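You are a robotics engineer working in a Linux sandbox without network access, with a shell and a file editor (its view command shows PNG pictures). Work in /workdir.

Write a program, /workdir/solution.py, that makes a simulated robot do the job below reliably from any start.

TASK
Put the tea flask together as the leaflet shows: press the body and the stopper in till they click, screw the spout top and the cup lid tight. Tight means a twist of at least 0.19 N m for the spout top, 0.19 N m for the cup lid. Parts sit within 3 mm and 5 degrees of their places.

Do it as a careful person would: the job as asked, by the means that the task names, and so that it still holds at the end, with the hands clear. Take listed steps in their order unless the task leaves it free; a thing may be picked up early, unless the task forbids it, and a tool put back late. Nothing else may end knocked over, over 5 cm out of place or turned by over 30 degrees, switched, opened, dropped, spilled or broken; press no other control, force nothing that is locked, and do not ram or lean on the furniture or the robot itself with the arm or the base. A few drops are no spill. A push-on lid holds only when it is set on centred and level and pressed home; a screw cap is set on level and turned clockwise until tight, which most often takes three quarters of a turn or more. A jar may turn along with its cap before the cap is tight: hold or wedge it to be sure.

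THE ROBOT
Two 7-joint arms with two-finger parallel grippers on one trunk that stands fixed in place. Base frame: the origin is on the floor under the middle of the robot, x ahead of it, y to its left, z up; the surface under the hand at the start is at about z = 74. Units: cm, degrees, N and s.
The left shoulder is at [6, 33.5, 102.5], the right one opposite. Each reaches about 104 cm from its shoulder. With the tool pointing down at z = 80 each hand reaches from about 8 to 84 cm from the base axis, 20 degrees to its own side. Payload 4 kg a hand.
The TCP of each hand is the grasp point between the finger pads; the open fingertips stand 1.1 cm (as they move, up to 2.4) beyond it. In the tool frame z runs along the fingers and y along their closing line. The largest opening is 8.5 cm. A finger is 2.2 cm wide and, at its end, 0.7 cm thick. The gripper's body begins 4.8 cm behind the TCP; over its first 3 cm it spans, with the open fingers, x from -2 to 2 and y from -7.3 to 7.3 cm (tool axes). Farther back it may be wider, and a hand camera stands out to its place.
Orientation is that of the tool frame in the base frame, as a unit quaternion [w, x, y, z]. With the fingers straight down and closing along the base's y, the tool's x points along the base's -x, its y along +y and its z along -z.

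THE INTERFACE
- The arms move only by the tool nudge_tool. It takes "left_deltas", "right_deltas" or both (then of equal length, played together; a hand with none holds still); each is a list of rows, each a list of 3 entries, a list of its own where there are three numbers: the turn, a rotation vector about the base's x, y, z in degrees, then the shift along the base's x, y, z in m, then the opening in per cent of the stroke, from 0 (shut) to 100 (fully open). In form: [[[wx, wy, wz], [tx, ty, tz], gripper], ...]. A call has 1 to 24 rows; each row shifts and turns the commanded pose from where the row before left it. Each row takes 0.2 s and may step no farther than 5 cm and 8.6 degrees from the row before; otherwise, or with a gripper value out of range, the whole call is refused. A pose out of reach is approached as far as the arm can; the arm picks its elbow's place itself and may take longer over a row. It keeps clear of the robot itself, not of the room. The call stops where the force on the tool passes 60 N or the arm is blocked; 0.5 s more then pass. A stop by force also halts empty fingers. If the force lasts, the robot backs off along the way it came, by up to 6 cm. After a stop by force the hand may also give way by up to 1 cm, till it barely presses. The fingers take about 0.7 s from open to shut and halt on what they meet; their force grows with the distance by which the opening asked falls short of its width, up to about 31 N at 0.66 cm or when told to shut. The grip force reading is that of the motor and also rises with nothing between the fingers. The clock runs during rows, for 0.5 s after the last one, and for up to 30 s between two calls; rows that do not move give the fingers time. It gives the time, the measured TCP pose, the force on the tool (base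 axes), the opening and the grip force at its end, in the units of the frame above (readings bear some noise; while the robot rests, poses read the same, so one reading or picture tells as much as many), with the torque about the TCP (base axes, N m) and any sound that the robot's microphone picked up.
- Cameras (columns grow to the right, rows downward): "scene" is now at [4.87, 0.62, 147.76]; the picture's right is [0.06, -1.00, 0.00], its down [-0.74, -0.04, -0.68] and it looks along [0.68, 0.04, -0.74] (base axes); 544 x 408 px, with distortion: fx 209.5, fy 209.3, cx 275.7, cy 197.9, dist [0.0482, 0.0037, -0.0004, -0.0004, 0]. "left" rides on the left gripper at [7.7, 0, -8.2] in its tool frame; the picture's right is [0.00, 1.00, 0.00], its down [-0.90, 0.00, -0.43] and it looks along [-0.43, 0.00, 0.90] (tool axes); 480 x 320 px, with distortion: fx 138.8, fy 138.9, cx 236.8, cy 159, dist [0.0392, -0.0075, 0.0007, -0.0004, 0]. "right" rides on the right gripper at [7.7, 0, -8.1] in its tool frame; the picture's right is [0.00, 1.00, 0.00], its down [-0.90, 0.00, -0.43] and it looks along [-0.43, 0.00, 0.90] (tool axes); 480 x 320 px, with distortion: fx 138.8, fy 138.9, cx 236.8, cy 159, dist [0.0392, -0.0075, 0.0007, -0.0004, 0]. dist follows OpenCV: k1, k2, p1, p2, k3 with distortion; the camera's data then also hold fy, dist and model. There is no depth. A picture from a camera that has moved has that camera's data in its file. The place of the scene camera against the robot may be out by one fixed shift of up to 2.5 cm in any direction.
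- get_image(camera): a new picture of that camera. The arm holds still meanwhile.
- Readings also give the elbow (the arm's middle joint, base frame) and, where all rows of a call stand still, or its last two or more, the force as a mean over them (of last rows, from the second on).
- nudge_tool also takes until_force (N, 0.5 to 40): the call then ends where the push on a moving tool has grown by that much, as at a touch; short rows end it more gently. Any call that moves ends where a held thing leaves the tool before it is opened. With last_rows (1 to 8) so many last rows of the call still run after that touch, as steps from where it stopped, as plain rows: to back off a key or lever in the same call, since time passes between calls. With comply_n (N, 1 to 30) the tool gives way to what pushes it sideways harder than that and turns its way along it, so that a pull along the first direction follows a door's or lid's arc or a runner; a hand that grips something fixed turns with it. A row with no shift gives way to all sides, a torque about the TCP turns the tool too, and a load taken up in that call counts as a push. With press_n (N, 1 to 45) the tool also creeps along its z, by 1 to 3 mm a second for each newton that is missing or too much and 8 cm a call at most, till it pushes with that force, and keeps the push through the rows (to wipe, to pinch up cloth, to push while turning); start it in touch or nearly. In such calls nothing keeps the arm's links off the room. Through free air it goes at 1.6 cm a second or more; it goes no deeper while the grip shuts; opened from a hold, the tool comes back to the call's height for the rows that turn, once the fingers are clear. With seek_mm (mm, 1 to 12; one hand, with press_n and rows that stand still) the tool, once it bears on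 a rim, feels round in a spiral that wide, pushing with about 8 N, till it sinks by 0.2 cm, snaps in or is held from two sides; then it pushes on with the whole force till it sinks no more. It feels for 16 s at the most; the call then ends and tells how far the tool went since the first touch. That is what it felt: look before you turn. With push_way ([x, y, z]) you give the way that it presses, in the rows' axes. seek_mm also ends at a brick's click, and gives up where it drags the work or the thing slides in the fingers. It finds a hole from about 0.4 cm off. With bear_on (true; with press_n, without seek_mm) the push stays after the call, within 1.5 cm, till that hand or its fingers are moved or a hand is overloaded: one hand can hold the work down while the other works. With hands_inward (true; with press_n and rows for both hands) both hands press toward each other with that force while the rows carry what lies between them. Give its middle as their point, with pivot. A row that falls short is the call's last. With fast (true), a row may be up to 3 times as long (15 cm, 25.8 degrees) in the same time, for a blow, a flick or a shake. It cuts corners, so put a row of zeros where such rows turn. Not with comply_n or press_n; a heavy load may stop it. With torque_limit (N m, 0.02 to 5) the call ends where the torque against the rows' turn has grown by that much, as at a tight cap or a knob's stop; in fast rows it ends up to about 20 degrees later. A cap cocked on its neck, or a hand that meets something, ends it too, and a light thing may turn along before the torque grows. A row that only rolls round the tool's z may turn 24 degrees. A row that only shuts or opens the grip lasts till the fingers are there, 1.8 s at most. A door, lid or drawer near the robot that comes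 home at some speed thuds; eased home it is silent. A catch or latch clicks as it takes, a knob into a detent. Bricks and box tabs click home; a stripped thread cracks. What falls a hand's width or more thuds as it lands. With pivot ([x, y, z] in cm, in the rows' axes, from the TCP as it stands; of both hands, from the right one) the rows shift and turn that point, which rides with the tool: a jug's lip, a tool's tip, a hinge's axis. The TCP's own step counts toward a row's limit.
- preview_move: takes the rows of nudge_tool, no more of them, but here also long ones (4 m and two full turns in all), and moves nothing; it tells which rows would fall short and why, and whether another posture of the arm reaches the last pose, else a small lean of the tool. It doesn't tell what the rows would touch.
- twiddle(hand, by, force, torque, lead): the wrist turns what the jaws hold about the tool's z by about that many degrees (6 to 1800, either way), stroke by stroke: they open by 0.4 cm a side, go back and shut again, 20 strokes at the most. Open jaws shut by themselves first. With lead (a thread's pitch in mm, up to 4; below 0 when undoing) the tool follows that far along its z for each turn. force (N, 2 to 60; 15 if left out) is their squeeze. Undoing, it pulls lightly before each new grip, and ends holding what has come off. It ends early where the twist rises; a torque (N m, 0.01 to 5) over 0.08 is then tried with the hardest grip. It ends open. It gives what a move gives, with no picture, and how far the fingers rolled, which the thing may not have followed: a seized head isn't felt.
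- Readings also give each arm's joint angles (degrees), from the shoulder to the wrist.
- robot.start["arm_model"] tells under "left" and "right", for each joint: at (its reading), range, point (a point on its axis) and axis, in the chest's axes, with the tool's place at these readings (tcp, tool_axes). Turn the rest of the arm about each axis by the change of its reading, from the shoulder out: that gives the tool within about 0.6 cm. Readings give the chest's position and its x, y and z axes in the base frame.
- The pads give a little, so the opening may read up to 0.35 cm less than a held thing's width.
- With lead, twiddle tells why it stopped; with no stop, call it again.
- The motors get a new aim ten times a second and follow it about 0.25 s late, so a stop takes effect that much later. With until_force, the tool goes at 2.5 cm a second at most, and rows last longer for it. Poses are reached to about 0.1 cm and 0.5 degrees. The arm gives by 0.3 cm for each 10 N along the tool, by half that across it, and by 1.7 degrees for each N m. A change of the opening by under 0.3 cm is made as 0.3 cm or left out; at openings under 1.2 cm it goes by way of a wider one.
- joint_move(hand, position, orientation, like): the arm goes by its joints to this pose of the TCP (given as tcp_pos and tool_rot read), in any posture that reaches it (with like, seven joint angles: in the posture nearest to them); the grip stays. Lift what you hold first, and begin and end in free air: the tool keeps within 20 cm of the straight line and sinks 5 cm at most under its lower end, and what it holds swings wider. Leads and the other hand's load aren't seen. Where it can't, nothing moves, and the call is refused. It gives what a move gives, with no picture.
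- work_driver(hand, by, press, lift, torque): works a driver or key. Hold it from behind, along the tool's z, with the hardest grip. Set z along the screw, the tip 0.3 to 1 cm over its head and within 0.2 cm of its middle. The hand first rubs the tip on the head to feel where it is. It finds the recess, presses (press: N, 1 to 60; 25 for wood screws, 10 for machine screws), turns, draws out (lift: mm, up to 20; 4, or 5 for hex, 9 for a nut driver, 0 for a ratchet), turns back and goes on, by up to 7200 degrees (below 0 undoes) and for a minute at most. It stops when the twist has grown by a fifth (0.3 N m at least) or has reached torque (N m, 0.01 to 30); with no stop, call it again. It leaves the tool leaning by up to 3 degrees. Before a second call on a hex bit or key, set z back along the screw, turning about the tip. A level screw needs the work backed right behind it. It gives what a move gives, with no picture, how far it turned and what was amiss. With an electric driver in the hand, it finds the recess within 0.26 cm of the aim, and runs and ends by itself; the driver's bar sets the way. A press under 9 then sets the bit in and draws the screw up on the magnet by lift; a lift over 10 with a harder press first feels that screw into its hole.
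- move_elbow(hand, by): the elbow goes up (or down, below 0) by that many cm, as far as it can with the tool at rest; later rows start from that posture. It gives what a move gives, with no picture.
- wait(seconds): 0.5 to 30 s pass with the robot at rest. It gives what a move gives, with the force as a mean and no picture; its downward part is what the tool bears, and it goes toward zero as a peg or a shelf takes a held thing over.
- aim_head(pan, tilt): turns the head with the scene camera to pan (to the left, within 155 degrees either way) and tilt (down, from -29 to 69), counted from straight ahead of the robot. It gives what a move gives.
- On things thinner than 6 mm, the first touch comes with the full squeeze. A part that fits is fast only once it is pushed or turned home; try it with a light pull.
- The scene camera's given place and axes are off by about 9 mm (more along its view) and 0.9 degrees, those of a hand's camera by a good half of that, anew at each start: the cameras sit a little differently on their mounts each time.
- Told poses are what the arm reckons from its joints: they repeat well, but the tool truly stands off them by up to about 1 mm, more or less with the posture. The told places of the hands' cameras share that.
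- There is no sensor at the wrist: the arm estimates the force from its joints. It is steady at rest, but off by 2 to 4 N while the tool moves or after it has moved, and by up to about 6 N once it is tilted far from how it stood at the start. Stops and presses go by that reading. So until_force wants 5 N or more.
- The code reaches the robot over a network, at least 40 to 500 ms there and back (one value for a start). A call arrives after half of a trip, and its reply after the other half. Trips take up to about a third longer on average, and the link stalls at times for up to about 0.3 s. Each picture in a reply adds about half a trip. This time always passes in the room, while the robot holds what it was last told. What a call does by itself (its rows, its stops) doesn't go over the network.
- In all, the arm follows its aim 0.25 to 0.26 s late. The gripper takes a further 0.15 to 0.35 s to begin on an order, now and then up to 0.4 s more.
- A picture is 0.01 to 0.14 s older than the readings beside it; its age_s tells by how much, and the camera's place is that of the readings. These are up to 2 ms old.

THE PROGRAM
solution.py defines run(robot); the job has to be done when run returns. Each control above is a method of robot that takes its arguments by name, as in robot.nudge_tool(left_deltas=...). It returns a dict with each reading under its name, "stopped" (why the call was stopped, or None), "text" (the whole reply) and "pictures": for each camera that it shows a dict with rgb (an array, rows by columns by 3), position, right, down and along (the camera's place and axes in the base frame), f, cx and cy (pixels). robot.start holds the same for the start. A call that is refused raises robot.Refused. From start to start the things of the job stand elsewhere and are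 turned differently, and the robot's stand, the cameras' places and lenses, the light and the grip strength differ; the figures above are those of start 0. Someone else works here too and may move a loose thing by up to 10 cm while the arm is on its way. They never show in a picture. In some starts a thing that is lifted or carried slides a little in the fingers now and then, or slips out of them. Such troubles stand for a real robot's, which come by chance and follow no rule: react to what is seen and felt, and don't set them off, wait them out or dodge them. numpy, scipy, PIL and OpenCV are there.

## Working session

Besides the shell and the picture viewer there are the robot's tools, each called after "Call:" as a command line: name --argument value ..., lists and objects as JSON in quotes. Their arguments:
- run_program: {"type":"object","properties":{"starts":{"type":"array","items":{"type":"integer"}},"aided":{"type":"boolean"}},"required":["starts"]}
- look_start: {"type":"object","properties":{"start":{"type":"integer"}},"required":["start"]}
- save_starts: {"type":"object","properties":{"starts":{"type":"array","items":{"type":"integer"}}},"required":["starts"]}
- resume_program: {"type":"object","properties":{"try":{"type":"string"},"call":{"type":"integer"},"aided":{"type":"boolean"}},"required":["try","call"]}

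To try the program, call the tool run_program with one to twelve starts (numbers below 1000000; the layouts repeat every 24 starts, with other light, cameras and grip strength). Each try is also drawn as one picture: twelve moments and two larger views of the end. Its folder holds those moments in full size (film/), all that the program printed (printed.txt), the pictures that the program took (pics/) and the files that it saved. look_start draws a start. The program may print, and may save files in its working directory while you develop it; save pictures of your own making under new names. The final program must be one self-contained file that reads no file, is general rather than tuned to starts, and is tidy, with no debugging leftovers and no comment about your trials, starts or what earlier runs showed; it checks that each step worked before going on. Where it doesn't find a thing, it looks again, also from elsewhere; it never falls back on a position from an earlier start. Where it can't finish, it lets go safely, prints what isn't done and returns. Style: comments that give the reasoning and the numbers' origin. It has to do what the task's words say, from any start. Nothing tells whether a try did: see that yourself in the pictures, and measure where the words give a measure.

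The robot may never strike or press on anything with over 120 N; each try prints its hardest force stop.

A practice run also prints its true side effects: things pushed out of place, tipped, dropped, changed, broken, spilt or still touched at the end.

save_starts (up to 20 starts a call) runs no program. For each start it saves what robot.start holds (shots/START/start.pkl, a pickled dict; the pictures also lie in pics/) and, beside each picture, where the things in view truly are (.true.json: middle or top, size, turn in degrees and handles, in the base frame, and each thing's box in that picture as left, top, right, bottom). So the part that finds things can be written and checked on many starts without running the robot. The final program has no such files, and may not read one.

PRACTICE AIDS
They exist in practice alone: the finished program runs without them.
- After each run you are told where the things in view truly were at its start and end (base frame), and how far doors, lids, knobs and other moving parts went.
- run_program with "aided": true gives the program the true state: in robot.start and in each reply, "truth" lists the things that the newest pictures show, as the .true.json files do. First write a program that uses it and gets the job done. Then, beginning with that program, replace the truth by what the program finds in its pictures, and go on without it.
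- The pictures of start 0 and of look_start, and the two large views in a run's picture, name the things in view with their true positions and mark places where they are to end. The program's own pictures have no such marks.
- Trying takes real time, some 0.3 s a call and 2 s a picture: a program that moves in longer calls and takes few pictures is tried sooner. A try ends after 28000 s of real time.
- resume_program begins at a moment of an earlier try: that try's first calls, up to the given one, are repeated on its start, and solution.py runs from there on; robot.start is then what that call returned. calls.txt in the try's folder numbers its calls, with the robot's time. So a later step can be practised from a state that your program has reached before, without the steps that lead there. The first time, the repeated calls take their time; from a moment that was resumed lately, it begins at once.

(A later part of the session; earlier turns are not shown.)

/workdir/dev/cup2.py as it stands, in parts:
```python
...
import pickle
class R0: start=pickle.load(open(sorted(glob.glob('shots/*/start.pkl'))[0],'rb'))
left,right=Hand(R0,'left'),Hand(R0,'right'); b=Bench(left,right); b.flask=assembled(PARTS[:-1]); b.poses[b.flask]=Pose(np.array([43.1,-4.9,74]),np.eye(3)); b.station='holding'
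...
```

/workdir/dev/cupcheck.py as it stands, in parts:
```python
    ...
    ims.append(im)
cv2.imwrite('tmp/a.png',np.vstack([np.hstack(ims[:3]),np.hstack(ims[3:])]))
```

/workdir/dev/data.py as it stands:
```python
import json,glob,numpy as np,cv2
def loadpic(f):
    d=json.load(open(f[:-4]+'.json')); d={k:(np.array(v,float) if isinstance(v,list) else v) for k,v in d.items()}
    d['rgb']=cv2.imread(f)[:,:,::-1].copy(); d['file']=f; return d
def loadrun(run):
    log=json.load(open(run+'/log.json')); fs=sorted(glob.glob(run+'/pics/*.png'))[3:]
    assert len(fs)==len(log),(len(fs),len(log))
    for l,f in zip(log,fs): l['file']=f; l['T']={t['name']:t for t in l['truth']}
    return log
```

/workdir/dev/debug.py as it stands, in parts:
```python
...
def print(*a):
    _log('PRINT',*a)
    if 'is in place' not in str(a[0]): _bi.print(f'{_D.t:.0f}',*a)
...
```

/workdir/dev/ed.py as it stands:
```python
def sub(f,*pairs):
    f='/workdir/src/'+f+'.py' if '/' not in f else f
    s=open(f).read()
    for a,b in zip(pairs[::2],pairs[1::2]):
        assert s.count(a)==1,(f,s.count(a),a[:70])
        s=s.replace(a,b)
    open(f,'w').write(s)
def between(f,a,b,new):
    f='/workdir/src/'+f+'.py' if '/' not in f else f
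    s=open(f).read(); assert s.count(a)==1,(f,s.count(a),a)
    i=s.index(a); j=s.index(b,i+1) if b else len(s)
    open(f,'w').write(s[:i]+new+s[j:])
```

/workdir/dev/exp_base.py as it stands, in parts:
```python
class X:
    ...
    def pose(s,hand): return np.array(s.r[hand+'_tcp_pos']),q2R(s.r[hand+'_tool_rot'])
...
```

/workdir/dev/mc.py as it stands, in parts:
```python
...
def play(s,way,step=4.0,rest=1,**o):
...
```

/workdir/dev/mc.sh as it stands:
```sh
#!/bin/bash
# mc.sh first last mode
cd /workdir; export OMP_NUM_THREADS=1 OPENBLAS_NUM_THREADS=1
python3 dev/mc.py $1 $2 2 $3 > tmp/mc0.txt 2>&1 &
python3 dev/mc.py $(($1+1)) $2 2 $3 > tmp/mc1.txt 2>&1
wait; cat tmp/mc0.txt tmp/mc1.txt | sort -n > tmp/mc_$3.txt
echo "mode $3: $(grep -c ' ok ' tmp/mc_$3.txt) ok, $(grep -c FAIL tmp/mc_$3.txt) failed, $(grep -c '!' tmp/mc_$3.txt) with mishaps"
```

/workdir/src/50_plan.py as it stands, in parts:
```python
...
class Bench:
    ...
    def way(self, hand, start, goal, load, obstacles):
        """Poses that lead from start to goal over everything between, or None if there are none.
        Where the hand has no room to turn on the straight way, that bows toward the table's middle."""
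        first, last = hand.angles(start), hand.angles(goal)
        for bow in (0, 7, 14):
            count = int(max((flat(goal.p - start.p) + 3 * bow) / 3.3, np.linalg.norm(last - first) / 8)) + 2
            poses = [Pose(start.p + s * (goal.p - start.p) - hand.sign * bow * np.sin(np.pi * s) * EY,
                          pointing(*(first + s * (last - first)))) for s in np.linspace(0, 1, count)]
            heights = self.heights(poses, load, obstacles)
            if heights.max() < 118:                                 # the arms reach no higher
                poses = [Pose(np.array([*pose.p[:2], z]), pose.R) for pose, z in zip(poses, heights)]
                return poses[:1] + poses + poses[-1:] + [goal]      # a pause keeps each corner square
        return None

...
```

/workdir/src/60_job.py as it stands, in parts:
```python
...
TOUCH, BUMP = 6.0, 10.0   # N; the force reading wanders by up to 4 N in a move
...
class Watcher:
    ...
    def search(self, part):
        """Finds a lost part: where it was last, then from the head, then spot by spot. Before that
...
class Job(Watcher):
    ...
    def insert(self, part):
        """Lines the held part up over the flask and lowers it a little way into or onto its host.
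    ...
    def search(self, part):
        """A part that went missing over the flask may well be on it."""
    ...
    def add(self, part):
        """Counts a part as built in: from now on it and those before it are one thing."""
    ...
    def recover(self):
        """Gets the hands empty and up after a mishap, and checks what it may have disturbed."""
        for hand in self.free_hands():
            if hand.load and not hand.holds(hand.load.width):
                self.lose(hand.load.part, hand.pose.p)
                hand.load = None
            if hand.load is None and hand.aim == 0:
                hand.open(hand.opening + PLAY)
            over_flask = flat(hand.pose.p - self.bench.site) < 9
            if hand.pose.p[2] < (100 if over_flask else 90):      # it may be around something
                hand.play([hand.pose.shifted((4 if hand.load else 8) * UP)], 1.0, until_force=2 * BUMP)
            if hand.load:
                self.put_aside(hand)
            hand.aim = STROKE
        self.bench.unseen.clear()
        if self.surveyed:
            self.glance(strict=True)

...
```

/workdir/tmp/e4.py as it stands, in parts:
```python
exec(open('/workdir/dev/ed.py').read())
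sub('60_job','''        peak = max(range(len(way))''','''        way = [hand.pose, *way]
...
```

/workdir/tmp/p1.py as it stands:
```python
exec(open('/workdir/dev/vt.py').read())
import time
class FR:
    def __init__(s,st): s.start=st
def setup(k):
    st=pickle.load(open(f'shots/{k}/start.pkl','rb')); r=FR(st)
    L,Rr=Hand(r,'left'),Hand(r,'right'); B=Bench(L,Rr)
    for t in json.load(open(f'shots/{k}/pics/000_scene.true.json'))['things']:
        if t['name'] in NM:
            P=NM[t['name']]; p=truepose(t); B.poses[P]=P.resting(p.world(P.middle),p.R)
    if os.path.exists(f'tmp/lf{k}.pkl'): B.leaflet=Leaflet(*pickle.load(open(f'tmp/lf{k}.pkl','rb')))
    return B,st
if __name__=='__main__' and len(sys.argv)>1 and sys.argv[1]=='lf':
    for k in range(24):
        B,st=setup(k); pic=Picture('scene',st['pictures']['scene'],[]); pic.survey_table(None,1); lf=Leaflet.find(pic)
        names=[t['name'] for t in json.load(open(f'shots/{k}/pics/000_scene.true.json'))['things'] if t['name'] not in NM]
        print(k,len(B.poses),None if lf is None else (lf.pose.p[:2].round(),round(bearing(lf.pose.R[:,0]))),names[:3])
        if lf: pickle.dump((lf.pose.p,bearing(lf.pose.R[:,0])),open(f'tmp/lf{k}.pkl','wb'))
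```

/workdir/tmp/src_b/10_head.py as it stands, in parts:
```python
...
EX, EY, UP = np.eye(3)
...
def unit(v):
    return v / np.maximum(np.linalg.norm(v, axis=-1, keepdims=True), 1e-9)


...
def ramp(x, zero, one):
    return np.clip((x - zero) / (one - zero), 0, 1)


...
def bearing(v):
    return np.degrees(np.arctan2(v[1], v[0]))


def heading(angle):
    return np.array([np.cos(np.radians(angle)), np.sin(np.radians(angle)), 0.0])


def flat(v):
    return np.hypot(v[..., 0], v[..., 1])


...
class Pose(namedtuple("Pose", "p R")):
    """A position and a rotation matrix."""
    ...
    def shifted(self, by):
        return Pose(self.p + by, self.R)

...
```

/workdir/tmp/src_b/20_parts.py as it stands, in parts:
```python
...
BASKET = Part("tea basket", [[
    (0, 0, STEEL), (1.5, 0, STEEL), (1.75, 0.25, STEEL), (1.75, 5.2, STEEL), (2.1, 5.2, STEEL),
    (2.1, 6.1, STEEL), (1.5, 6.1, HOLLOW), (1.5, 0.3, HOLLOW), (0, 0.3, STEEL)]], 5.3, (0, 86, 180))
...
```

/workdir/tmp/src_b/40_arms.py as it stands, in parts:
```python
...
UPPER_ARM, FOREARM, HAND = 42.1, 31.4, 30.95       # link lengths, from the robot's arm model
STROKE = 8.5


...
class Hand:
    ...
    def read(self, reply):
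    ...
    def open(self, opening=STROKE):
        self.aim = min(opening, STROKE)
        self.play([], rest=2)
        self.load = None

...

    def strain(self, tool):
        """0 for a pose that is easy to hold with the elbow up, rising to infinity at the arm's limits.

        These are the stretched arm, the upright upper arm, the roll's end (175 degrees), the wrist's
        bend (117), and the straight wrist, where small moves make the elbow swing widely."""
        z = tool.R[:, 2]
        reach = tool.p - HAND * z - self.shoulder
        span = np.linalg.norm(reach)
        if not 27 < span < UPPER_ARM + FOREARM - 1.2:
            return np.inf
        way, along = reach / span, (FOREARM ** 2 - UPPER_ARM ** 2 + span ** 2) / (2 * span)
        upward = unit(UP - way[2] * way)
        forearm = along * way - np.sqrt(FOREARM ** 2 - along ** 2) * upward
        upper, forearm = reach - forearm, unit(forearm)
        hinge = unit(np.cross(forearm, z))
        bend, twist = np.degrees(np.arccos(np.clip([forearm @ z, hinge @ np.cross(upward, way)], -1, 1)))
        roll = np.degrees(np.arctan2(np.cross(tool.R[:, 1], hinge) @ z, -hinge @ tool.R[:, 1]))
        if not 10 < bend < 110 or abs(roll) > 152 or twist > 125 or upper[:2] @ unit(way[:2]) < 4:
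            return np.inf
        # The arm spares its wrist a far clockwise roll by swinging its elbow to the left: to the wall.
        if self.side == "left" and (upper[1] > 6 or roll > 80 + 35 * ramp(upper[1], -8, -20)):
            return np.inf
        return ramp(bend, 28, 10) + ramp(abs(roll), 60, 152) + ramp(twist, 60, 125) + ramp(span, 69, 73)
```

```bash
cd /workdir; f() { grep -v 'locate\|  pic\|      fit' runs/037_start$1/log.txt | awk -v a=$2 -v b=$3 '$1>=a && $1<=b' | cut -c1-330; }; f 3005 405 475; cat dev/kin.py | head -70
```

```text
 405.2 c161    . nudge l 4  [46.69, -7.19, 78.75] F [-0.7, 2.6, -1.1] w 2.31 q [52, 73, -24, 44, 48, 98, 34]  
 405.2 c161 SET [66.  35.5 74. ] 0 [102.  52.  -0.]
 410.7 c162    . nudge l 24  [60.22, 21.23, 84.77] F [-1.3, 0.3, -0.6] w 2.31 q [30, 38, 9, 97, 27, 35, -81]  
 418.5 c163    . nudge l 13 {'until_force': 20.0} [66.32, 33.96, 79.05] F [-0.6, 1.9, -0.7] w 2.31 q [28, 78, 31, 40, 15, 90, -119]  
 421.2 c164    . nudge l 10 {'until_force': 6.0} [66.27, 33.94, 77.31] F [-2.5, 1.6, -1.9] w 2.31 q [28, 80, 31, 39, 14, 89, -120]  
 422.8 c165    . nudge l 2  [66.27, 33.94, 77.32] F [-2.4, 1.6, -1.8] w 4.39 q [28, 80, 31, 39, 14, 89, -120]  
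 422.8 c165   record stopper [66.  35.5 74. ] 0 2.0 err[0. 0. 0.] tilt0
 424.7 c166    . nudge l 6  [66.26, 34.07, 82.32] F [-1.9, 1.6, -1.6] w 4.39 q [28, 76, 32, 41, 15, 91, -117]  
 426.4 c167    . nudge l 2  [66.26, 34.07, 82.3] F [-1.9, 1.5, -1.5] w 8.52 q [28, 76, 32, 41, 15, 91, -117]  
 426.4 c168 PICK cup lid left [53.46 26.54 77.63] [130. -30.  -0.] 1.9
 431.6 c169    . nudge l 16  [53.48, 26.58, 83.84] F [-0.4, 0.0, 0.8] w 8.52 q [-22, 34, -20, 118, -48, 18, -78]  
 434.8 c172    . nudge l 4  [53.47, 26.51, 83.82] F [0.1, -0.6, -0.3] w 7.44 q [-24, 35, -21, 118, -49, 18, -77]  
 438.6 c173    . nudge l 15 {'until_force': 10.0} [53.63, 26.37, 78.08] F [-0.1, 0.1, -0.9] w 7.44 q [-30, 46, -31, 119, -53, 5, -68]  ['the left upper arm leant on something, up to 32 N']
 439.7 c174    . nudge l 2  [53.48, 26.48, 78.14] F [-1.1, 1.1, 2.1] w 7.44 q [-30, 45, -30, 119, -53, 6, -68]  ['the left upper arm leant on something, up to 23 N']
 439.7 c174 PRINT the fingers met something on the way to the cup lid
 443.9 c175    . nudge l 10 {'until_force': 20.0} [53.47, 26.52, 86.2] F [-0.6, 0.2, 0.0] w 7.44 q [-20, 30, -16, 117, -48, 23, -81]  
 443.9 c176   SUSPECTS {'strict': True} ['stopper']
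 449.8 c177    . nudge l 22  [65.1, 35.39, 88.05] F [0.5, 0.7, 0.6] w 8.52 q [-11, 48, -18, 67, 15, 68, -9]  
 449.8 c178 PICK cup lid left [53.63 26.6  77.61] [131. -30.  12.] 2.2
 456.0 c179    . nudge l 22  [53.6, 26.56, 84.67] F [-1.1, -0.2, 0.7] w 8.52 q [-19, 36, -10, 109, -44, 38, -86]  
 460.2 c182    . nudge l 4  [53.57, 26.66, 84.67] F [-0.2, -0.2, 1.1] w 7.44 q [-19, 36, -10, 109, -44, 38, -86]  
 464.6 c183    . nudge l 17 {'until_force': 10.0} [53.62, 26.67, 77.68] F [-1.8, 0.0, 0.8] w 7.44 q [-23, 46, -16, 110, -48, 28, -78]  
 466.8 c184    . nudge l 2  [53.61, 26.66, 77.69] F [-1.9, -0.2, 0.7] w 5.49 q [-23, 46, -16, 110, -48, 28, -78]  
 468.4 c185    . nudge l 4  [53.58, 26.72, 79.62] F [0.7, 0.7, 1.6] w 5.49 q [-22, 43, -14, 110, -47, 31, -80]  
 468.4 c185 SET [55.5 32.5 74. ] 0 [99. 60. -0.]
 472.9 c186    . nudge l 19  [55.01, 29.98, 81.12] F [-1.2, -0.3, 0.1] w 5.49 q [29, 55, 23, 76, 5, 71, -123]  
import numpy as np
from scipy.spatial.transform import Rotation as Ro
def q2R(q): return Ro.from_quat([q[1],q[2],q[3],q[0]]).as_matrix()
def R2q(R):
    x,y,z,w=Ro.from_matrix(R).as_quat(); return [float(w),float(x),float(y),float(z)]
def frame(z,x):
    z=np.array(z,float); z/=np.linalg.norm(z); x=np.array(x,float); x-=z*(x@z); x/=np.linalg.norm(x)
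    return np.column_stack([x,np.cross(z,x),z])
def rot(a,t):
    K=np.array([[0,-a[2],a[1]],[a[2],0,-a[0]],[-a[1],a[0],0]]); return np.eye(3)+np.sin(t)*K+(1-np.cos(t))*K@K
class Arm:
    def __init__(s,start,hand):
        m=start['arm_model'][hand]; C=np.array(start['chest axes']).T; c=np.array(start['chest position'])
        s.at=np.array(m['at']); s.rng=np.array(m['range']); s.pt=np.array(m['point'])@C.T+c
        s.ax=np.array(m['axis'])@C.T; s.ax/=np.linalg.norm(s.ax,axis=1)[:,None]
        s.tcp=C@np.array(m['tcp'])+c; s.R=C@np.array(m['tool_axes']).T
    def fk(s,q):
        R=np.eye(3); t=np.zeros(3); P=[];A=[]
        for i in range(7):
            P.append(R@s.pt[i]+t); A.append(R@s.ax[i])
            Ri=rot(s.ax[i],np.radians(q[i]-s.at[i])); t=t+R@(s.pt[i]-Ri@s.pt[i]); R=R@Ri
        return R@s.tcp+t,R@s.R,np.array(P),np.array(A)
    def ik(s,p,R,q,it=100):
        q=np.array(q,float)
        for k in range(it):
            pp,RR,P,A=s.fk(q)
            e=np.r_[p-pp,30*Ro.from_matrix(R@RR.T).as_rotvec()]
            J=np.vstack([np.cross(A,pp-P).T,30*A.T])
            Ji=J.T@np.linalg.inv(J@J.T+4*np.eye(6))
            mid=s.rng.mean(1); half=(s.rng[:,1]-s.rng[:,0])/2
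            u=(q-mid)/half
            n=-0.3*u**5*(k<it-10)
            dq=Ji@e+(np.eye(7)-np.linalg.pinv(J)@J)@n
            dq*=min(1,0.3/np.abs(dq).max())
            q=np.clip(q+np.degrees(dq),s.rng[:,0],s.rng[:,1])
        return q,np.linalg.norm(e)
```

```bash
cd /workdir; cat > dev/elbow2.py <<'E'
import re,glob,sys,pickle,numpy as np
sys.path.insert(0,'dev'); from kin import Arm
exec(''.join(open(f).read() for f in sorted(glob.glob('src/[1-4]*.py'))))
A=Arm(pickle.load(open(sorted(glob.glob('shots/*/start.pkl'))[0],'rb')),'left'); S=np.array([6,33.5,102.5])
def feats(tool):
    z=tool.R[:,2]; reach=tool.p-HAND*z-S; span=min(np.linalg.norm(reach),73.4)
    way,along=unit(reach),(FOREARM**2-UPPER_ARM**2+span**2)/(2*span); upward=unit(UP-way[2]*way)
    forearm=along*way-np.sqrt(FOREARM**2-along**2)*upward; upper,forearm=reach-forearm,unit(forearm); hinge=unit(np.cross(forearm,z))
    bend,twist=np.degrees(np.arccos(np.clip([forearm@z,hinge@np.cross(upward,way)],-1,1)))
    roll=np.degrees(np.arctan2(np.cross(tool.R[:,1],hinge)@z,-hinge@tool.R[:,1]))
    return upper[1],roll,bend,twist*np.sign(np.cross(np.cross(upward,way),hinge)@forearm),span
rows=[];tags=[]
for f in sorted(glob.glob('runs/*/log.txt')):
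    for l in open(f):
        m=re.search(r'\. nudge l .* q \[(.*?)\]',l)
        if m:
            q=np.array(eval(m[1]),float); p,R,P,_=A.fk(q)
            if p[0]<30: continue
            rows.append([-42.1*np.sin(np.radians(q[1]))*np.sin(np.radians(q[0])),*feats(Pose(p,R)),q[2],q[5],q[6]]); tags.append(f[5:-8]+l[:7])
rows=np.array(rows); np.save('tmp/elb.npy',rows); print(len(rows))
np.set_printoptions(suppress=True,linewidth=150)
seen=set()
for i in np.argsort(-rows[:,0])[:400]:
    k=tags[i].split()[0]
    if k in seen: continue
    seen.add(k); print(tags[i],'real',rows[i,0].round(),'pred,roll,bend,twist,span',rows[i,1:6].round(),'q3,6,7',rows[i,6:])
    if len(seen)>22: break
import cv2
im=np.full((700,1200,3),255,np.uint8)
for r in rows:
    d=np.clip((r[0]-r[1])/15,-1,1); c=(int(200*max(-d,0)+150*(1-abs(d))),int(150*(1-abs(d))),int(255*max(d,0)+150*(1-abs(d))))
    cv2.circle(im,(int(600+r[2]*3.5),int(150-r[1]*14)),2+int(3*(r[0]>7)),c,-1)
for x in range(-150,151,50): cv2.putText(im,str(x),(int(600+x*3.5),690),0,.5,(0,0,0))
for y in range(-35,11,5): cv2.putText(im,str(y),(5,150-y*14),0,.5,(0,0,0))
cv2.imwrite('tmp/a.png',im)
E
python3 dev/elbow2.py
```

```text
10612
037_start3002 154.9  real 25.0 pred,roll,bend,twist,span [  4. -21.  40. -99.  39.] q3,6,7 [-50.  -1. -89.]
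016_start7 245.5  real 22.0 pred,roll,bend,twist,span [ 0.  0. 53. -1. 55.] q3,6,7 [109.  75. -41.]
037_start3005 438.6  real 15.0 pred,roll,bend,twist,span [  4. -40.  25. -88.  38.] q3,6,7 [-31.   5. -68.]
024_start47 287.3  real 14.0 pred,roll,bend,twist,span [  4.  62.  37. -18.  55.] q3,6,7 [-28.  37.  34.]
037_start3009 398.3  real 9.0 pred,roll,bend,twist,span [ 1.  1. 42. -1. 46.] q3,6,7 [-28.  45. -20.]
016_start2 285.4  real 8.0 pred,roll,bend,twist,span [  3. -69.  45. -55.  58.] q3,6,7 [-14.  39. -77.]
033_start2053 209.7  real 7.0 pred,roll,bend,twist,span [ -2.  65.  31. -21.  46.] q3,6,7 [-27.  30.  36.]
033_start2077 227.2  real 7.0 pred,roll,bend,twist,span [ -2.  66.  31. -23.  46.] q3,6,7 [-28.  30.  36.]
025_start37 193.2  real 7.0 pred,roll,bend,twist,span [ -1.  68.  26. -25.  45.] q3,6,7 [-24.  25.  36.]
027_start1018 515.2  real 5.0 pred,roll,bend,twist,span [-1. 40. 37. -1. 42.] q3,6,7 [-22.  39.  23.]
037_start3000 307.9  real 5.0 pred,roll,bend,twist,span [  1.  67.  28. -24.  43.] q3,6,7 [-14.  26.  52.]
033_start2061 434.0  real 5.0 pred,roll,bend,twist,span [-5. 53. 48. -0. 53.] q3,6,7 [-30.  52.  32.]
023_start23 171.1  real 5.0 pred,roll,bend,twist,span [ -3.  58.  39. -17.  51.] q3,6,7 [-27.  38.  35.]
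034_start2001 212.3  real 4.0 pred,roll,bend,twist,span [ -1.  32.  34. -10.  52.] q3,6,7 [-17.  34.  16.]
019_start4  71.8  real 4.0 pred,roll,bend,twist,span [ 4. 21. 51. -1. 54.] q3,6,7 [-2. 51. 20.]
023_start4  81.2  real 4.0 pred,roll,bend,twist,span [ 3. 20. 51. -1. 53.] q3,6,7 [-2. 51. 19.]
033_start2086 184.0  real 4.0 pred,roll,bend,twist,span [ -1.  61.  64. -27.  71.] q3,6,7 [-28.  62.  52.]
024_start33 171.4  real 4.0 pred,roll,bend,twist,span [ -2.  32.  35. -10.  52.] q3,6,7 [-18.  35.  15.]
037_start3004  72.0  real 4.0 pred,roll,bend,twist,span [ 3. 19. 52.  0. 54.] q3,6,7 [-1. 52. 19.]
019_start2 440.3  real 4.0 pred,roll,bend,twist,span [-0. 58. 36.  1. 46.] q3,6,7 [-12.  37.  47.]
034_start2016 166.3  real 4.0 pred,roll,bend,twist,span [ 1. 33. 65. -0. 65.] q3,6,7 [-9. 65. 29.]
024_start25 363.2  real 4.0 pred,roll,bend,twist,span [-1. 39. 55.  0. 60.] q3,6,7 [-13.  56.  31.]
025_start26 414.1  real 4.0 pred,roll,bend,twist,span [-1. 55. 40. -0. 47.] q3,6,7 [-13.  41.  45.]
```

View /workdir/tmp/a.png

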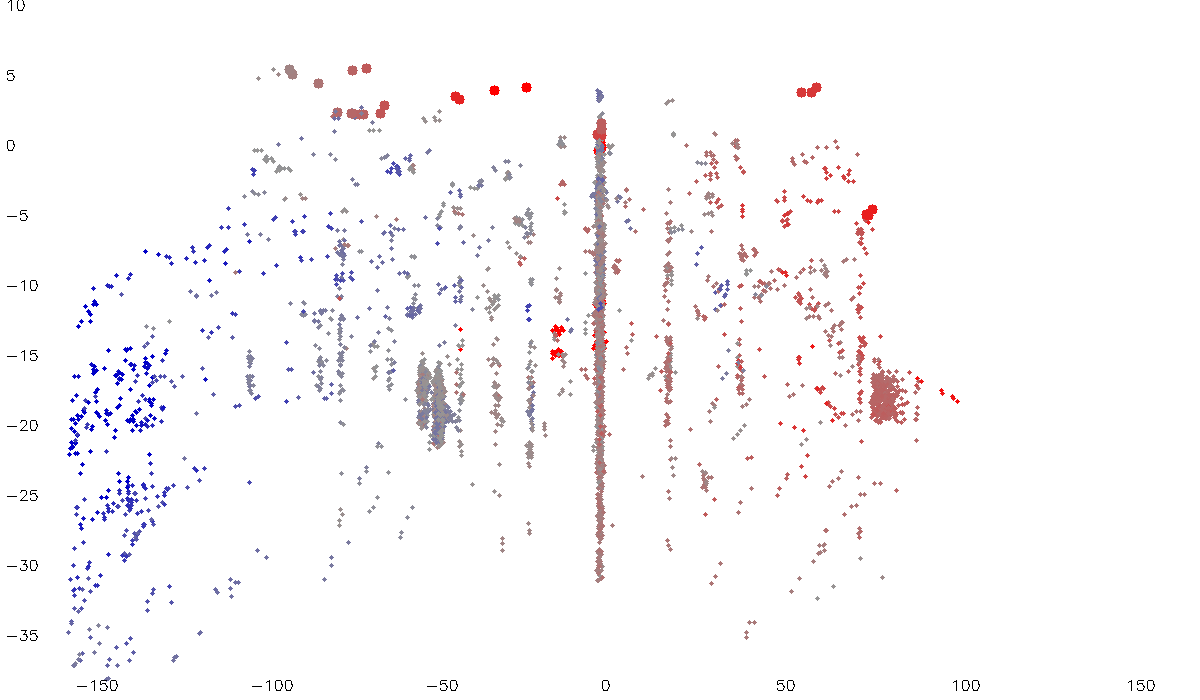

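```bash
cd /workdir; cat > tmp/f.py <<'E'
import numpy as np,cv2
r=np.load('tmp/elb.npy'); real,pred,roll,bend,tw,span,q3,q6,q7=r.T; ex=real-pred
np.set_printoptions(suppress=True,linewidth=170)
ok=(np.abs(q3)<90)&(q6>-5)
print('rows: twist, cols: roll; median/max excess')
rb=[-160,-120,-80,-40,-10,10,40,70,110]
print('        ',rb)
for a,b in zip([-130,-100,-80,-60,-40,-20,-5,5,20,40,60,80],[-100,-80,-60,-40,-20,-5,5,20,40,60,80,130]):
    s=''
    for c,d in zip(rb,rb[1:]):
        m=ok&(tw>=a)&(tw<b)&(roll>=c)&(roll<d)
        s+=f'{np.median(ex[m]):4.0f}/{ex[m].max():3.0f}({m.sum():4d})' if m.any() else ' '*14
    print(f'{a:4d}..{b:4d}',s)
m=ok&(pred>0)&(tw<-30)
print(np.unique(r[m].round(),axis=0)[::2])
E
python3 tmp/f.py
```

```text
rows: twist, cols: roll; median/max excess
         [-160, -120, -80, -40, -10, 10, 40, 70, 110]
-130..-100                                                                                                                 
-100.. -80                               11/ 12(   2)  20/ 20(   2)                                                        
 -80.. -60                                5/  7(   8)                                                                      
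 -60.. -40                 -1/  3(  32)   0/  5(  31)                                            10/ 10(   3)  13/ 14(  10)
 -40.. -20                 -0/  0(  23)   0/  3(  26)   0/  3(   7)                               8/ 11(  66)   8/  8(   9)
 -20..  -5                 -1/ -1(   2)  -1/  7(  14)   0/  2(  65)   0/  3(  10)   5/  7(  55)   8/ 13(  27)              
  -5..   5                 -2/ -1(  53)   0/  4(4739)   1/ 18( 350)   2/ 20(3133)   3/  9( 257)   4/ 10( 131)   5/ 12( 386)
   5..  20                 -3/ -3(   9)  -3/ -0(  32)  -1/  1(  21)                 1/  3(  46)                            
  20..  40   -9/ -6(  51)  -6/  3(  14)  -4/ -1( 104)                              -3/  3(  32)   3/  6(  95)   4/  7(  18)
  40..  60  -11/ -0( 392)  -9/ -4(  64)  -4/ -4(   1)                 2/  3(   3)   6/  6(   5)   3/  6(  32)   5/  7(  15)
  60..  80   -7/ -1(  32)  -4/ -4(  13)                                             5/  5(   9)   3/  5(  10)   1/  5(   4)
  80.. 130  -10/-10(   1) -10/-10(   2)                                                                                    
[[ -3.   0. -92.  74. -46.  70.  20.  79. -88.]
 [ -2.   1. -76.  50. -41.  49.  12.  54. -70.]
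 [ -2.   2. -75.  49. -51.  58.  14.  56. -69.]
 [ -1.   3. -68.  44. -56.  58.  12.  51. -63.]
 [ -0.   3. -76.  48. -50.  58.  10.  53. -71.]
 [  1.   3. -68.  45. -56.  58.   7.  49. -65.]
 [  3.   2. -50.  74. -34.  66.   0.  74. -50.]
 [  3.   2. -47.  69. -34.  66.   0.  69. -47.]
 [  3.   3. -46.  68. -34.  66.  -1.  68. -46.]
 [  6.   5. -98.  34. -42.  54.  -1.  34. -98.]
 [  7.   3. -75.  49. -52.  58. -13.  44. -82.]
 [  7.   3. -70.  46. -55.  58. -14.  40. -78.]
 [  7.   5. -88.  29. -51.  53.  -5.  27. -92.]
 [  8.   3. -69.  45. -55.  58. -14.  39. -77.]
 [  8.   5. -80.  42. -51.  43. -10.  38. -86.]
 [ 10.   3. -61.  27. -68.  39. -21.  18. -77.]
 [ 12.   6. -67.  36. -63.  43. -16.  28. -78.]
 [ 15.   4. -40.  25. -88.  38. -31.   5. -68.]
 [ 25.   4. -21.  40. -99.  39. -50.  -1. -89.]]
```

```bash
cd /workdir; cat > tmp/e.py <<'E'
exec(open('dev/ed.py').read())
sub('40_arms',
'''STROKE = 8.5
''','''REACH = UPPER_ARM + FOREARM - 1.2                  # of the wrist; beyond it the elbow may lock straight
STROKE = 8.5
''',
'''    def strain(self, tool):
''','''    def drawn_in(self, tool, rise=0.0):
        """A pose, moved toward the shoulder till it is within reach, also when raised by so much."""
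        reach = tool.p - HAND * tool.R[:, 2] - self.shoulder
        excess = flat(reach) - np.sqrt(REACH ** 2 - max(-reach[2], reach[2] + rise) ** 2)
        return tool.shifted(-max(excess, 0) * heading(bearing(reach)))

    def strain(self, tool):
''',
'''        if not 27 < span < UPPER_ARM + FOREARM - 1.2:
''','''        if not 27 < span < REACH:
''',
'''        hinge = unit(np.cross(forearm, z))
        bend, twist = np.degrees(np.arccos(np.clip([forearm @ z, hinge @ np.cross(upward, way)], -1, 1)))
        roll = np.degrees(np.arctan2(np.cross(tool.R[:, 1], hinge) @ z, -hinge @ tool.R[:, 1]))
        if not 10 < bend < 110 or abs(roll) > 152 or twist > 125 or upper[:2] @ unit(way[:2]) < 4:
            return np.inf
        # The arm spares its wrist a far clockwise roll by swinging its elbow to the left: to the wall.
        if self.side == "left" and (upper[1] > 6 or roll > 80 + 35 * ramp(upper[1], -8, -20)):
            return np.inf
        return ramp(bend, 28, 10) + ramp(abs(roll), 60, 152) + ramp(twist, 60, 125) + ramp(span, 69, 73)
''','''        hinge, level = unit(np.cross(forearm, z)), np.cross(upward, way)
        bend = np.degrees(np.arccos(np.clip(forearm @ z, -1, 1)))
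        twist = np.degrees(np.arctan2(np.cross(level, hinge) @ forearm, hinge @ level))
        roll = np.degrees(np.arctan2(np.cross(tool.R[:, 1], hinge) @ z, -hinge @ tool.R[:, 1]))
        if not 10 < bend < 110 or abs(roll) > 152 or abs(twist) > 125 or upper[:2] @ unit(way[:2]) < 4:
            return np.inf
        # The arm spares its wrist a far roll or twist by swinging its elbow to the left, by these
        # centimetres a degree. The wall may stop the left elbow 15 cm beyond its shoulder.
        outward = upper[1] + max(0.11 * roll + 0.2 * max(-twist, 0), 0)
        if self.side == "left" and (outward > 8 or roll > 80 + 35 * ramp(upper[1], -8, -20)):
            return np.inf
        return (ramp(bend, 28, 10) + ramp(abs(roll), 60, 152) + ramp(abs(twist), 60, 125)
                + ramp(span, 69, 73))
''')
sub('50_plan',
'''            heights = self.heights(poses, load, obstacles)
''','''            poses = [hand.drawn_in(pose, BASKET.height) for pose in poses]      # it may pass over a part
            heights = self.heights(poses, load, obstacles)
''')
sub('60_job',
'''                hand.play([hand.pose.shifted((4 if hand.load else 8) * UP)], 1.0, until_force=2 * BUMP)
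''','''                higher = hand.drawn_in(hand.pose.shifted((4 if hand.load else 8) * UP))
                hand.play([higher], 1.0, until_force=2 * BUMP)
''')
E
python3 tmp/e.py; awk 'length>110' src/*.py; f() { grep -v '      fit' runs/037_start$1/log.txt | awk -v a=$2 -v b=$3 '$1>=a && $1<=b' | cut -c1-200; }; f 3021 176 200;  f 3015 144 145; f 3007 232 239; cat dev/mc.py | head -80; ls tmp/mc_*; cat dev/lp.py | head -5
```

```text
 176.4 c75    . nudge r 2  [58.25, -7.0, 83.54] F [-2.5, -1.1, -2.5] w 8.5 q [-26, 88, -78, 67, 22, 67, 89]  
 176.4 c76   pic 23 right call 76
 176.4 c76     locate cup lid 0.70 D19 err[-0.02  0.04 -0.06] tilt90
 176.4 c76     locate body 0.71 D24 err[ 0.13  0.1  -0.  ] tilt90
 176.4 c76     locate cork sleeve 0.66 D27 err[-0.03  0.08 -0.05] tilt90
 176.4 c76 PRINT LAID cup lid [56.7 -2.7 76.7] -71
 176.4 c76 PICK stopper right [ 49.68 -20.45  77.36] [17. -0. -0.] 0.0
 181.9 c77    . nudge r 19  [49.6, -20.38, 82.33] F [-0.1, 0.9, -0.3] w 8.5 q [8, 36, -11, 102, 9, 42, -8]  
 181.9 c78   pic 24 scene call 78
 181.9 c79   pic 25 right call 79
 181.9 c79     locate stopper 0.84 D18 err[ 0.    0.05 -0.  ] tilt0
 181.9 c79     locate strainer lid 0.73 D20 err[ 0.06 -0.03  0.02] tilt0
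 181.9 c79     locate spout top 0.57 D24 err[-0.17  0.13  0.05] tilt101
 184.6 c80    . nudge r 4  [49.75, -20.44, 82.37] F [0.2, 1.5, 0.1] w 4.44 q [9, 36, -11, 102, 10, 42, -8]  
 187.8 c81    . nudge r 13 {'until_force': 10.0} [49.71, -20.51, 77.28] F [0.2, 0.0, 0.9] w 4.44 q [10, 42, -9, 104, 11, 35, -9]  
 189.3 c82    . nudge r 2  [49.72, -20.51, 77.3] F [0.2, 0.0, 0.9] w 0.0 q [10, 42, -9, 104, 11, 35, -9]  
 189.3 c82 PRINT the fingers didn't get hold of the stopper
 190.8 c83    . nudge r 2  [49.72, -20.51, 77.3] F [0.3, 0.0, 0.9] w 1.99 q [10, 42, -9, 104, 11, 35, -9]  
 194.8 c84    . nudge r 10 {'until_force': 20.0} [49.69, -20.5, 85.28] F [1.4, -0.9, -0.3] w 1.99 q [8, 33, -11, 101, 9, 47, -7]  
 194.8 c85   pic 26 scene call 85
 194.8 c85   SUSPECTS {'strict': True} ['stopper', 'strainer lid']
 197.0 c86    . nudge r 6  [48.83, -20.63, 88.01] F [-0.3, -0.4, 0.7] w 8.47 q [8, 30, -12, 101, 8, 50, -6]  
 197.0 c87   pic 27 right call 87
 197.0 c87     locate stopper none
 197.0 c87   LOSE stopper [ 49.7  -20.45  75.  ] [ 58.5 -23.2  75. ]
 197.0 c87     locate boot 0.76 D23 err[-0.01  0.05 -0.  ] tilt0
 197.0 c87     locate strainer lid 0.80 D25 err[0.07 0.01 0.02] tilt0
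 197.0 c87     locate spout top 0.71 D27 err[-0.02  0.04  0.05] tilt101
 197.0 c87 SEARCH stopper [ 49.7  -20.45  75.  ] [ 58.5 -23.2  75. ]
 199.4 c88    . nudge r 7  [48.72, -20.83, 94.05] F [0.5, -0.8, -0.9] w 8.47 q [7, 25, -13, 96, 6, 60, -5]  
 199.4 c89   pic 28 right call 89
 144.5 c56    . nudge l 21  [80.81, 13.03, 84.21] F [0.6, 0.2, -1.2] w 8.53 q [4, 71, 20, 39, -67, 74, -81]  
 144.5 c57   pic 21 scene call 57
 144.5 c58   pic 22 left call 58
 144.5 c58     locate cork sleeve none
 144.5 c58   LOSE cork sleeve [80.95 12.42 76.4 ] [81.1 12.6 76.4]
 144.5 c58 PRINT the cork sleeve isn't where it was
 233.4 c95    . joint r 0  [22.52, -38.98, 91.04] F [-2.0, -1.2, 2.1] w 8.48 q [-8, 18, 3, 124, 5, 68, 8]  
 234.4 c96    . nudge r 2  [22.51, -38.99, 91.03] F [-2.0, -1.1, 2.1] w 8.48 q [-8, 18, 3, 124, 5, 68, 8]  
 238.5 c97    . nudge l 18  [48.52, 8.05, 82.89] F [1.7, 0.9, 1.2] w 8.51 q [28, 60, 0, 56, -4, 94, -8]  
 238.5 c98   pic 28 scene call 98
 238.5 c99   pic 29 left call 99
 238.5 c99     locate strainer lid 0.72 D18 err[-0.04  0.02  0.02] tilt0
 238.5 c99     locate tea basket none
 238.5 c99   LOSE tea basket [44.44  9.53 75.94] [46.5 10.1 76. ]
 238.5 c99 PRINT the tea basket isn't where it was
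"""Planner stress test on a stand-in robot: mc.py first last step mode   (mode 0 plain, 1 mover, 2 mover+drops)"""
__name__='x'
exec(open('/workdir/tmp/p1.py').read())
import builtins,traceback
class W: pass
def play(s,way,step=4.0,rest=1,**o):
    for p in way:
        if len(way)>3 and s.strain(p)==np.inf and np.linalg.norm(p.p-s.home.p)>14: W.bad.append((s.side[0],*p.p.round(),*np.round(s.angles(p))))
        s.pose=p
    y=s.angles(Pose(*s.pose))[0]-s.azimuth(s.pose.p); s.roll=y
    if s.load and s.aim==0 and len(way)>3 and W.mode>=2 and W.rng.random()<0.07:
        P=s.load.part; at=way[W.rng.integers(len(way))]; s.pose=at
        for _ in range(200):
            tilt=P.tilts[W.rng.integers(len(P.tilts))]; q=P.resting(at.p+W.rng.normal(0,5,3),leaning(W.rng.uniform(0,360),tilt))
            if free(P,q,0.6): break
        W.true[P]=q; s.opening=0; W.ev.append(f'DROP {P.name[-4:]} {q.world(P.middle)[:2].round()} t{tilt} y{bearing(q.R[:,0]):.0f}')
        raise Mishap('slipped')
    return {'stopped':'snap' if o.get('until_force')==PRESS else None}
def free(P,q,gap):
    B=W.job.bench; rows=[[-50,150,200,150,100,200],[25,-155,200,-155,100,100]]
    for o,p in W.true.items():
        if o is not P: rows+=o.footprints(p)
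    if B.flask in B.poses and B.flask is not BOOT: rows+=B.flask.footprints(B.poses[B.flask])
    if B.station: rows+=B.work_zone(False)[:1]
    h=q.world(P.hull); h[:,2]=TABLE
    return B.gaps(h,np.array(rows))[0].min()>gap and h[:,0].min()>30 and h[:,0].max()<100
def close(s,w): s.aim=0; s.opening=w; return True
def opn(s,o=STROKE): s.aim=s.opening=min(o,STROKE); s.load=None
def swing(s,g,p): s.pose=g; s.swivel=0; s.roll=0
def feel(s,depth,step,force):
    if force==PRESS: s.clicked=True; return 0
    s.pose=s.pose.shifted(-depth*UP); return 0
Hand.play,Hand.close,Hand.open,Hand.swing,Hand.feel_down=play,close,opn,swing,feel
Hand.twist=lambda s,by,t:'rose to the torque'
def fit_edges(pic,part,pose,*a,**k): return Fit(pose,1,1,None)
def likeness(*a,**k): return 1
class Sim(Job):
    def take(s,c): return None
    def survey(s):
        for h in (s.left,s.right): h.swing(h.home,None)
        for P,q in W.true.items(): s.record(P,q,0.2)
        s.surveyed=True
    def look(s,hand,target=None):
        q=W.true[target]
        if flat(q.p-s.bench.poses[target].p)>3: s.lose(target,s.bench.poses[target].p); return False
        s.bench.poses[target]=q; return True
    def search(s,part):
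        if part not in W.true: s.perched=s.on_axis(JOINTS[part].seat); del s.lost[part]; return
        s.visit(W.true[part].world(part.middle),10+part.height/2); s.record(part,W.true[part],0.3)
    def pick(s,part,g):
        W.picks+=1
        if W.mode>=1 and W.picks==W.when:
            q0=W.true[part]
            for _ in range(200):
                q=part.resting(q0.world(part.middle)+W.rng.uniform(4,10)*heading(W.rng.uniform(0,360)),leaning(W.rng.uniform(-30,30))@q0.R)
                if free(part,q,1.5): W.true[part]=q; W.ev.append(f'MOVE {part.name[-4:]} {q.world(part.middle)[:2].round()}'); break
        W.ev.append(f'{part.name[-4:]}{g.hand.side[0].upper()}{g.hand.angles(g.tool)[1]:.0f}'+(f'${g.cost:.1f}' if g.cost>2 else '')); W.cost=max(W.cost,g.cost)
        super().pick(part,g); del W.true[part]
    def set_down(s,hand,tool,pose):
        P=hand.load.part
        W.ev[-1]+=f'>{pose.p[0]:.0f},{pose.p[1]:.0f}'+(f't{pose.tilt:.0f}' if pose.tilt>5 else '')
        s.travel(hand,tool.shifted(1.8*UP))
        tilt=min(P.tilts,key=lambda t:abs(t-pose.tilt)) if pose.tilt>60 else 0
        W.true[P]=P.resting(pose.world(P.middle)+W.rng.normal(0,0.15,3),leaning(bearing(pose.R[:,2 if 20<tilt<160 else 0])+W.rng.normal(0,2),tilt))
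        m=W.mode; W.mode=0
        try: super().set_down(hand,tool,pose)
        finally: W.mode=m
    def glance(s,strict=False): pass
    def sight_flask(s,part): pass
    def sight_load(s): return True
    def add(s,part):
        W.true.pop(part,None); super().add(part)
def print(*a):
    if 'in place' not in str(a[0]) and 'slipped' not in str(a[0]) and "isn't where" not in str(a[0]): W.ev.append('!'+str(a[0]))
def trial(n,mode):
    k=n%24; B,st=setup(k); W.rng=np.random.default_rng(n); W.mode=mode; W.ev=[]; W.bad=[]; W.picks=0; W.cost=0; W.when=W.rng.integers(1,14)
    r=FR(st); r.Refused=KeyError; job=W.job=Sim(r); lf=B.leaflet or Leaflet([88,0],0); t0=time.process_time()
    job.bench.leaflet=Leaflet(lf.pose.p+W.rng.uniform(-1,1,3)*[1,2,0],bearing(lf.pose.R[:,0])+W.rng.choice([-3,0,0,3]))
    W.true={P:P.resting(q.world(P.middle)+W.rng.normal(0,0.1,3),leaning(W.rng.normal(0,1.5))@q.R) for P,q in B.poses.items()}
    try: job.work(); res='ok'
tmp/mc_1.txt
tmp/mc_2.txt
exec(open('/workdir/dev/vt.py').read())
from data import loadpic
def partof(k): return {p.name:p for p in PARTS}[k] if isinstance(k,str) else assembled(PARTS[:k])
def getpic(run,n):
    D=pickle.load(open(run+'/pics.pkl','rb')); d=[x for x in D if x['n']==n][0]
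```

```bash
cd /workdir; for m in 1 2; do echo "before mode $m: $(wc -l < tmp/mc_$m.txt) $(grep -c ' ok ' tmp/mc_$m.txt) ok $(grep -c FAIL tmp/mc_$m.txt) fail; first $(head -1 tmp/mc_$m.txt | cut -c1-6) last $(tail -1 tmp/mc_$m.txt | cut -c1-6)"; cp tmp/mc_$m.txt tmp/old_mc_$m.txt; done; tail -8 dev/mc.py; head -5 tmp/p1.py; time dev/mc.sh 0 48 0; cut -c1-210 tmp/mc_0.txt | head -30
```

```text
before mode 1: 24 24 ok 0 fail; first 0 (0)  last 23 (23
before mode 2: 120 117 ok 3 fail; first 300 (1 last 419 (1
    try: job.work(); res='ok'
    except GiveUp as e: res='FAIL '+str(e)
    except Exception: res='FAIL '+traceback.format_exc()[-400:]
    ev=[e for i,e in enumerate(W.ev) if e not in W.ev[max(0,i-2):i]]
    return res,f'{n} ({k}) {res} cpu{time.process_time()-t0:.0f} picks{W.picks} max{W.cost:.1f} bad{len(W.bad)}{W.bad[:1] if W.bad else ""} | '+' '.join(ev)
if len(sys.argv)>4:
    a,b,c,mode=map(int,sys.argv[1:5])
    for n in range(a,b,c): builtins.print(trial(n,mode)[1].replace('np.float64',''),flush=True)
exec(open('/workdir/dev/vt.py').read())
import time
class FR:
    def __init__(s,st): s.start=st
def setup(k):
mode 0: 48 ok, 0 failed, 0 with mishaps
0 (0) ok cpu3 picks15 max2.4 bad0 | ringL0>57,2 sketL15>50,14  lidR15>44,7 pperR15>58,-6  lidR0>44,24 bootL0>43,-5 bodyL-38$2.4>64,24 bodyL0 eeveL-0 ringL0 sketL-0  lidL0  topL0 pperL-0  lidL0
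1 (1) ok cpu4 picks17 max2.0 bad0 | eeveR15>56,4 ringR0>44,8 sketR0>45,22  topR0>54,13 pperR0>57,-12  lidR-15>39,30 bootR0>43,-5 bodyL0>61,30t90 bodyL-30$2.0>64,25 bodyL0 eeveL0 ringL0 sketL0  lidL0  topL-0 ppe
2 (2) ok cpu3 picks14 max1.6 bad0 | sketR15>62,14  lidR0>40,6 pperR0>57,-6  lidR-0>42,25 bootR15>43,-5 bodyL-38>64,25 bodyL0 eeveL0 ringL-0 sketL-0  lidL-0  topL-0 pperL0  lidL0
3 (3) ok cpu5 picks16 max1.2 bad0 | ringR25>58,31 sketL25>63,7  topR0>44,7 pperR15>51,18  lidL0>57,-2 bootL15>43,-5 bodyL25>38,-20t90 bodyR-30>48,26 bodyL0 eeveL-0 ringL0 sketL0  lidL-0  topL0 pperL0  lidL0
4 (4) ok cpu3 picks14 max1.5 bad0 | ringR25>50,31 sketR15>50,6  lidR0>42,13  lidR-0>58,-6 bootL0>43,-5 bodyL-30>57,19 bodyL0 eeveL-0 ringL0 sketL-0  lidL0  topL0 pperL0  lidL0
5 (5) ok cpu4 picks14 max1.5 bad2[('l', (55.0), (-15.0), (96.0), (-25.0), (0.0), (-0.0))] | eeveL0>45,7 sketR0>56,4  topR0>45,19  lidR-15>45,31 bootL-0>43,-5 bodyL-30>63,20 bodyL0 eeveL0 ringL0 sketL-0  lidL0  
6 (6) ok cpu3 picks15 max2.6 bad0 | ringR35$2.6>64,20  lidR0>50,6  topR0>50,16 pperR0>40,6  lidR15>54,26 bootR0>43,-5 bodyL-38$2.5>66,32 bodyL0 eeveL-0 ringL0 sketL0  lidL-0  topL0 pperL0  lidL0
7 (7) ok cpu2 picks12 max1.1 bad0 | pperR0>48,7  lidR0>45,16 bootR0>43,-5 bodyL-30>60,34 bodyL0 eeveL0 ringL0 sketL0  lidL-0  topL0 pperL-0  lidL0
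8 (8) ok cpu4 picks16 max2.5 bad0 | ringR0>39,8 sketL15>63,14  lidL25>57,22  topR15>51,31 pperR0>58,-8 bootL0>43,-5 bodyL0>71,30t90 bodyL-30$2.5>66,34 bodyL0 eeveL-0 ringL0 sketL0  lidL0  topL0 pperL0  lidL0
9 (9) ok cpu3 picks14 max2.1 bad0 | sketR15>45,14  lidR0>39,7 pperL-0>58,7  lidL15>64,26 bootL15>43,-5 bodyL-30$2.1>70,18 bodyL0 eeveL0 ringL0 sketL-0  lidL-0  topL0 pperL0  lidL0
10 (10) ok cpu3 picks16 max1.4 bad0 | eeveL0>45,7 ringL15>64,24  lidL15>54,16  topR0>45,20 pperR0>64,2  lidR0>52,8 bootR15>43,-5 bodyR-30>57,-3 bodyL-0 eeveL0 ringL-0 sketL-0  lidL-0  topL0 pperL-0  lidL-0
11 (11) ok cpu3 picks14 max2.3 bad1[('r', (58.0), (9.0), (91.0), (99.0), (-11.0), (-0.0))] | ringR25>45,8  lidR-0>57,-11 pperR0>57,13  lidR15>51,31 bootL0>43,-5 bodyR52$2.3>54,1 bodyL0 eeveL0 ringL0 sketL0  lid
12 (12) ok cpu4 picks15 max0.9 bad0 | eeveL15>64,26 sketL0>48,6  topR15>54,20  lidR0>44,16 bootL0>43,-5 bodyL35>38,-20t90 bodyR-30>51,31 bodyL0 eeveL-0 ringL-0 sketL-0  lidL-0  topL0 pperL0  lidL0
13 (13) ok cpu3 picks15 max2.1 bad0 | sketL0>46,6  lidL15>56,25 pperR-0>57,13  lidR0>42,25 bootR0>43,-5 bodyL0>62,39t90 bodyL-30$2.1>60,-8 bodyL-0 eeveL0 ringL0 sketL0  lidL0  topL0 pperL-0  lidL0
14 (14) ok cpu3 picks14 max1.0 bad0 | sketL0>51,13  lidR0>40,13 bodyL-30>62,14 pperR0>46,6  lidR-0>40,24 bootR0>43,-5 bodyL0 eeveL0 ringL0 sketL0  lidL-0  topL-0 pperL-0  lidL0
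15 (15) ok cpu3 picks14 max1.8 bad0 | eeveL25>66,28  lidR-0>54,7  topL25>50,16  lidR-0>42,7 bootR15>43,-5 bodyL-38>63,16 bodyL0 eeveL0 ringL-0 sketL0  lidL0  topL0 pperL-0  lidL0
16 (16) ok cpu4 picks17 max1.5 bad0 | eeveL15>64,22 ringR0>51,7  lidR-0>60,2  topR0>52,19 pperR25>40,7  lidR15>50,30 bootR-0>43,-5 bodyR35>55,-20t90 bodyR-30>58,-8 bodyL0 eeveL0 ringL-0 sketL0  lidL0  topL0 ppe
17 (17) ok cpu3 picks15 max0.8 bad0 | eeveL15>63,16  lidR0>44,7  topR0>48,18 pperR15>60,-0  lidR0>39,24 bootR0>43,-5 bodyL-30>54,30 bodyL-0 eeveL0 ringL-0 sketL0  lidL0  topL0 pperL0  lidL0
18 (18) ok cpu3 picks13 max1.6 bad0 |  topL0>54,4 pperR0>44,6  lidR0>58,-11 bootR15>43,-5 bodyL-30>66,30 bodyL-0 eeveL0 ringL0 sketL-0  lidL0  topL0 pperL-0  lidL0
19 (19) ok cpu2 picks14 max2.2 bad0 |  lidL0>42,7  topL25>66,31 pperR0>42,16  lidR0>44,25 bootL0>43,-5 bodyL-30$2.2>64,19 bodyL0 eeveL0 ringL0 sketL0  lidL0  topL0 pperL-0  lidL0
20 (20) ok cpu2 picks14 max1.7 bad0 | sketR-0>51,8  lidL-0>40,6 pperR0>60,8  lidR15>45,18 bootR0>43,-5 bodyL-30>66,31 bodyL0 eeveL0 ringL-0 sketL-0  lidL0  topL-0 pperL-0  lidL0
21 (21) ok cpu3 picks15 max2.5 bad0 | eeveL0>46,7 sketR0>50,18  lidR0>54,-0  topL0>64,16 pperR-0>40,14 bootR0>43,-5 bodyR-30$2.5>63,4 bodyL0 eeveL-0 ringL0 sketL0  lidL0  topL-0 pperL0  lidL0
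22 (22) ok cpu3 picks16 max1.6 bad0 | eeveL0>45,7 ringR0>56,14 sketR0>46,19  topR-0>66,-0 pperR0>62,8  lidR-15>42,30 bootL0>43,-5 bodyL-38>64,26 bodyL0 eeveL0 ringL-0 sketL-0  lidL0  topL-0 pperL-0  lidL0
23 (23) ok cpu3 picks15 max2.6 bad0 | eeveL15>60,20  lidR15>51,14  topR0>42,8 pperR-0>45,20  lidR0>66,-0 bootL0>43,-5 bodyR52$2.6>54,2 bodyL-0 eeveL-0 ringL0 sketL0  lidL0  topL-0 pperL0  lidL-0
24 (0) ok cpu5 picks16 max2.0 bad0 | sketL15>60,7  lidR15>51,4 pperR15>52,13  lidR0>42,8 bootL0>43,-5 ringL-0>60,-5 bodyL15>63,30t90 bodyL-30>57,26 bodyL0 eeveL0 ringL0 sketL0  lidL0  topL0 pperL0  lidL0
25 (1) ok cpu6 picks17 max2.3 bad1[('r', (64.0), (12.0), (88.0), (-43.0), (1.0), (7.0))] | eeveR15>56,4 ringR0>44,8 sketR0>45,22  topR0>54,13 pperR-0>57,-12  lidR15>56,28 bootR-0>43,-5 bodyL0>68,21t90 bodyR-38$
26 (2) ok cpu3 picks14 max1.6 bad0 | sketR15>62,14  lidR0>40,6 pperR-0>57,-6  lidR0>42,25 bootR15>43,-5 bodyL-38>64,25 bodyL-0 eeveL0 ringL0 sketL0  lidL0  topL-0 pperL0  lidL0
27 (3) ok cpu4 picks16 max1.1 bad0 | ringR25>60,31 sketL25>63,7  topR-0>44,7 pperR15>51,18  lidL-0>57,-2 bootL15>43,-5 bodyL35>38,-20t90 bodyR-30>50,28 bodyL0 eeveL0 ringL0 sketL0  lidL-0  topL0 pperL0  lidL0
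28 (4) ok cpu2 picks14 max1.6 bad0 | ringR25>50,31 sketR15>50,6  lidR0>57,-4  lidR0>40,14 bootL0>43,-5 bodyL-30>57,19 bodyL0 eeveL0 ringL0 sketL0  lidL-0  topL0 pperL0  lidL-0
29 (5) ok cpu3 picks14 max1.5 bad2[('l', (55.0), (-15.0), (96.0), (-25.0), (-0.0), (-0.0))] | eeveL0>45,7 sketR0>48,20  topR0>54,2  lidR0>39,16 bootL-0>43,-5 bodyL-30>60,20 bodyL0 eeveL0 ringL-0 sketL0  lidL-0 
real	1m22.494s
user	2m37.119s
sys	0m0.175s
```

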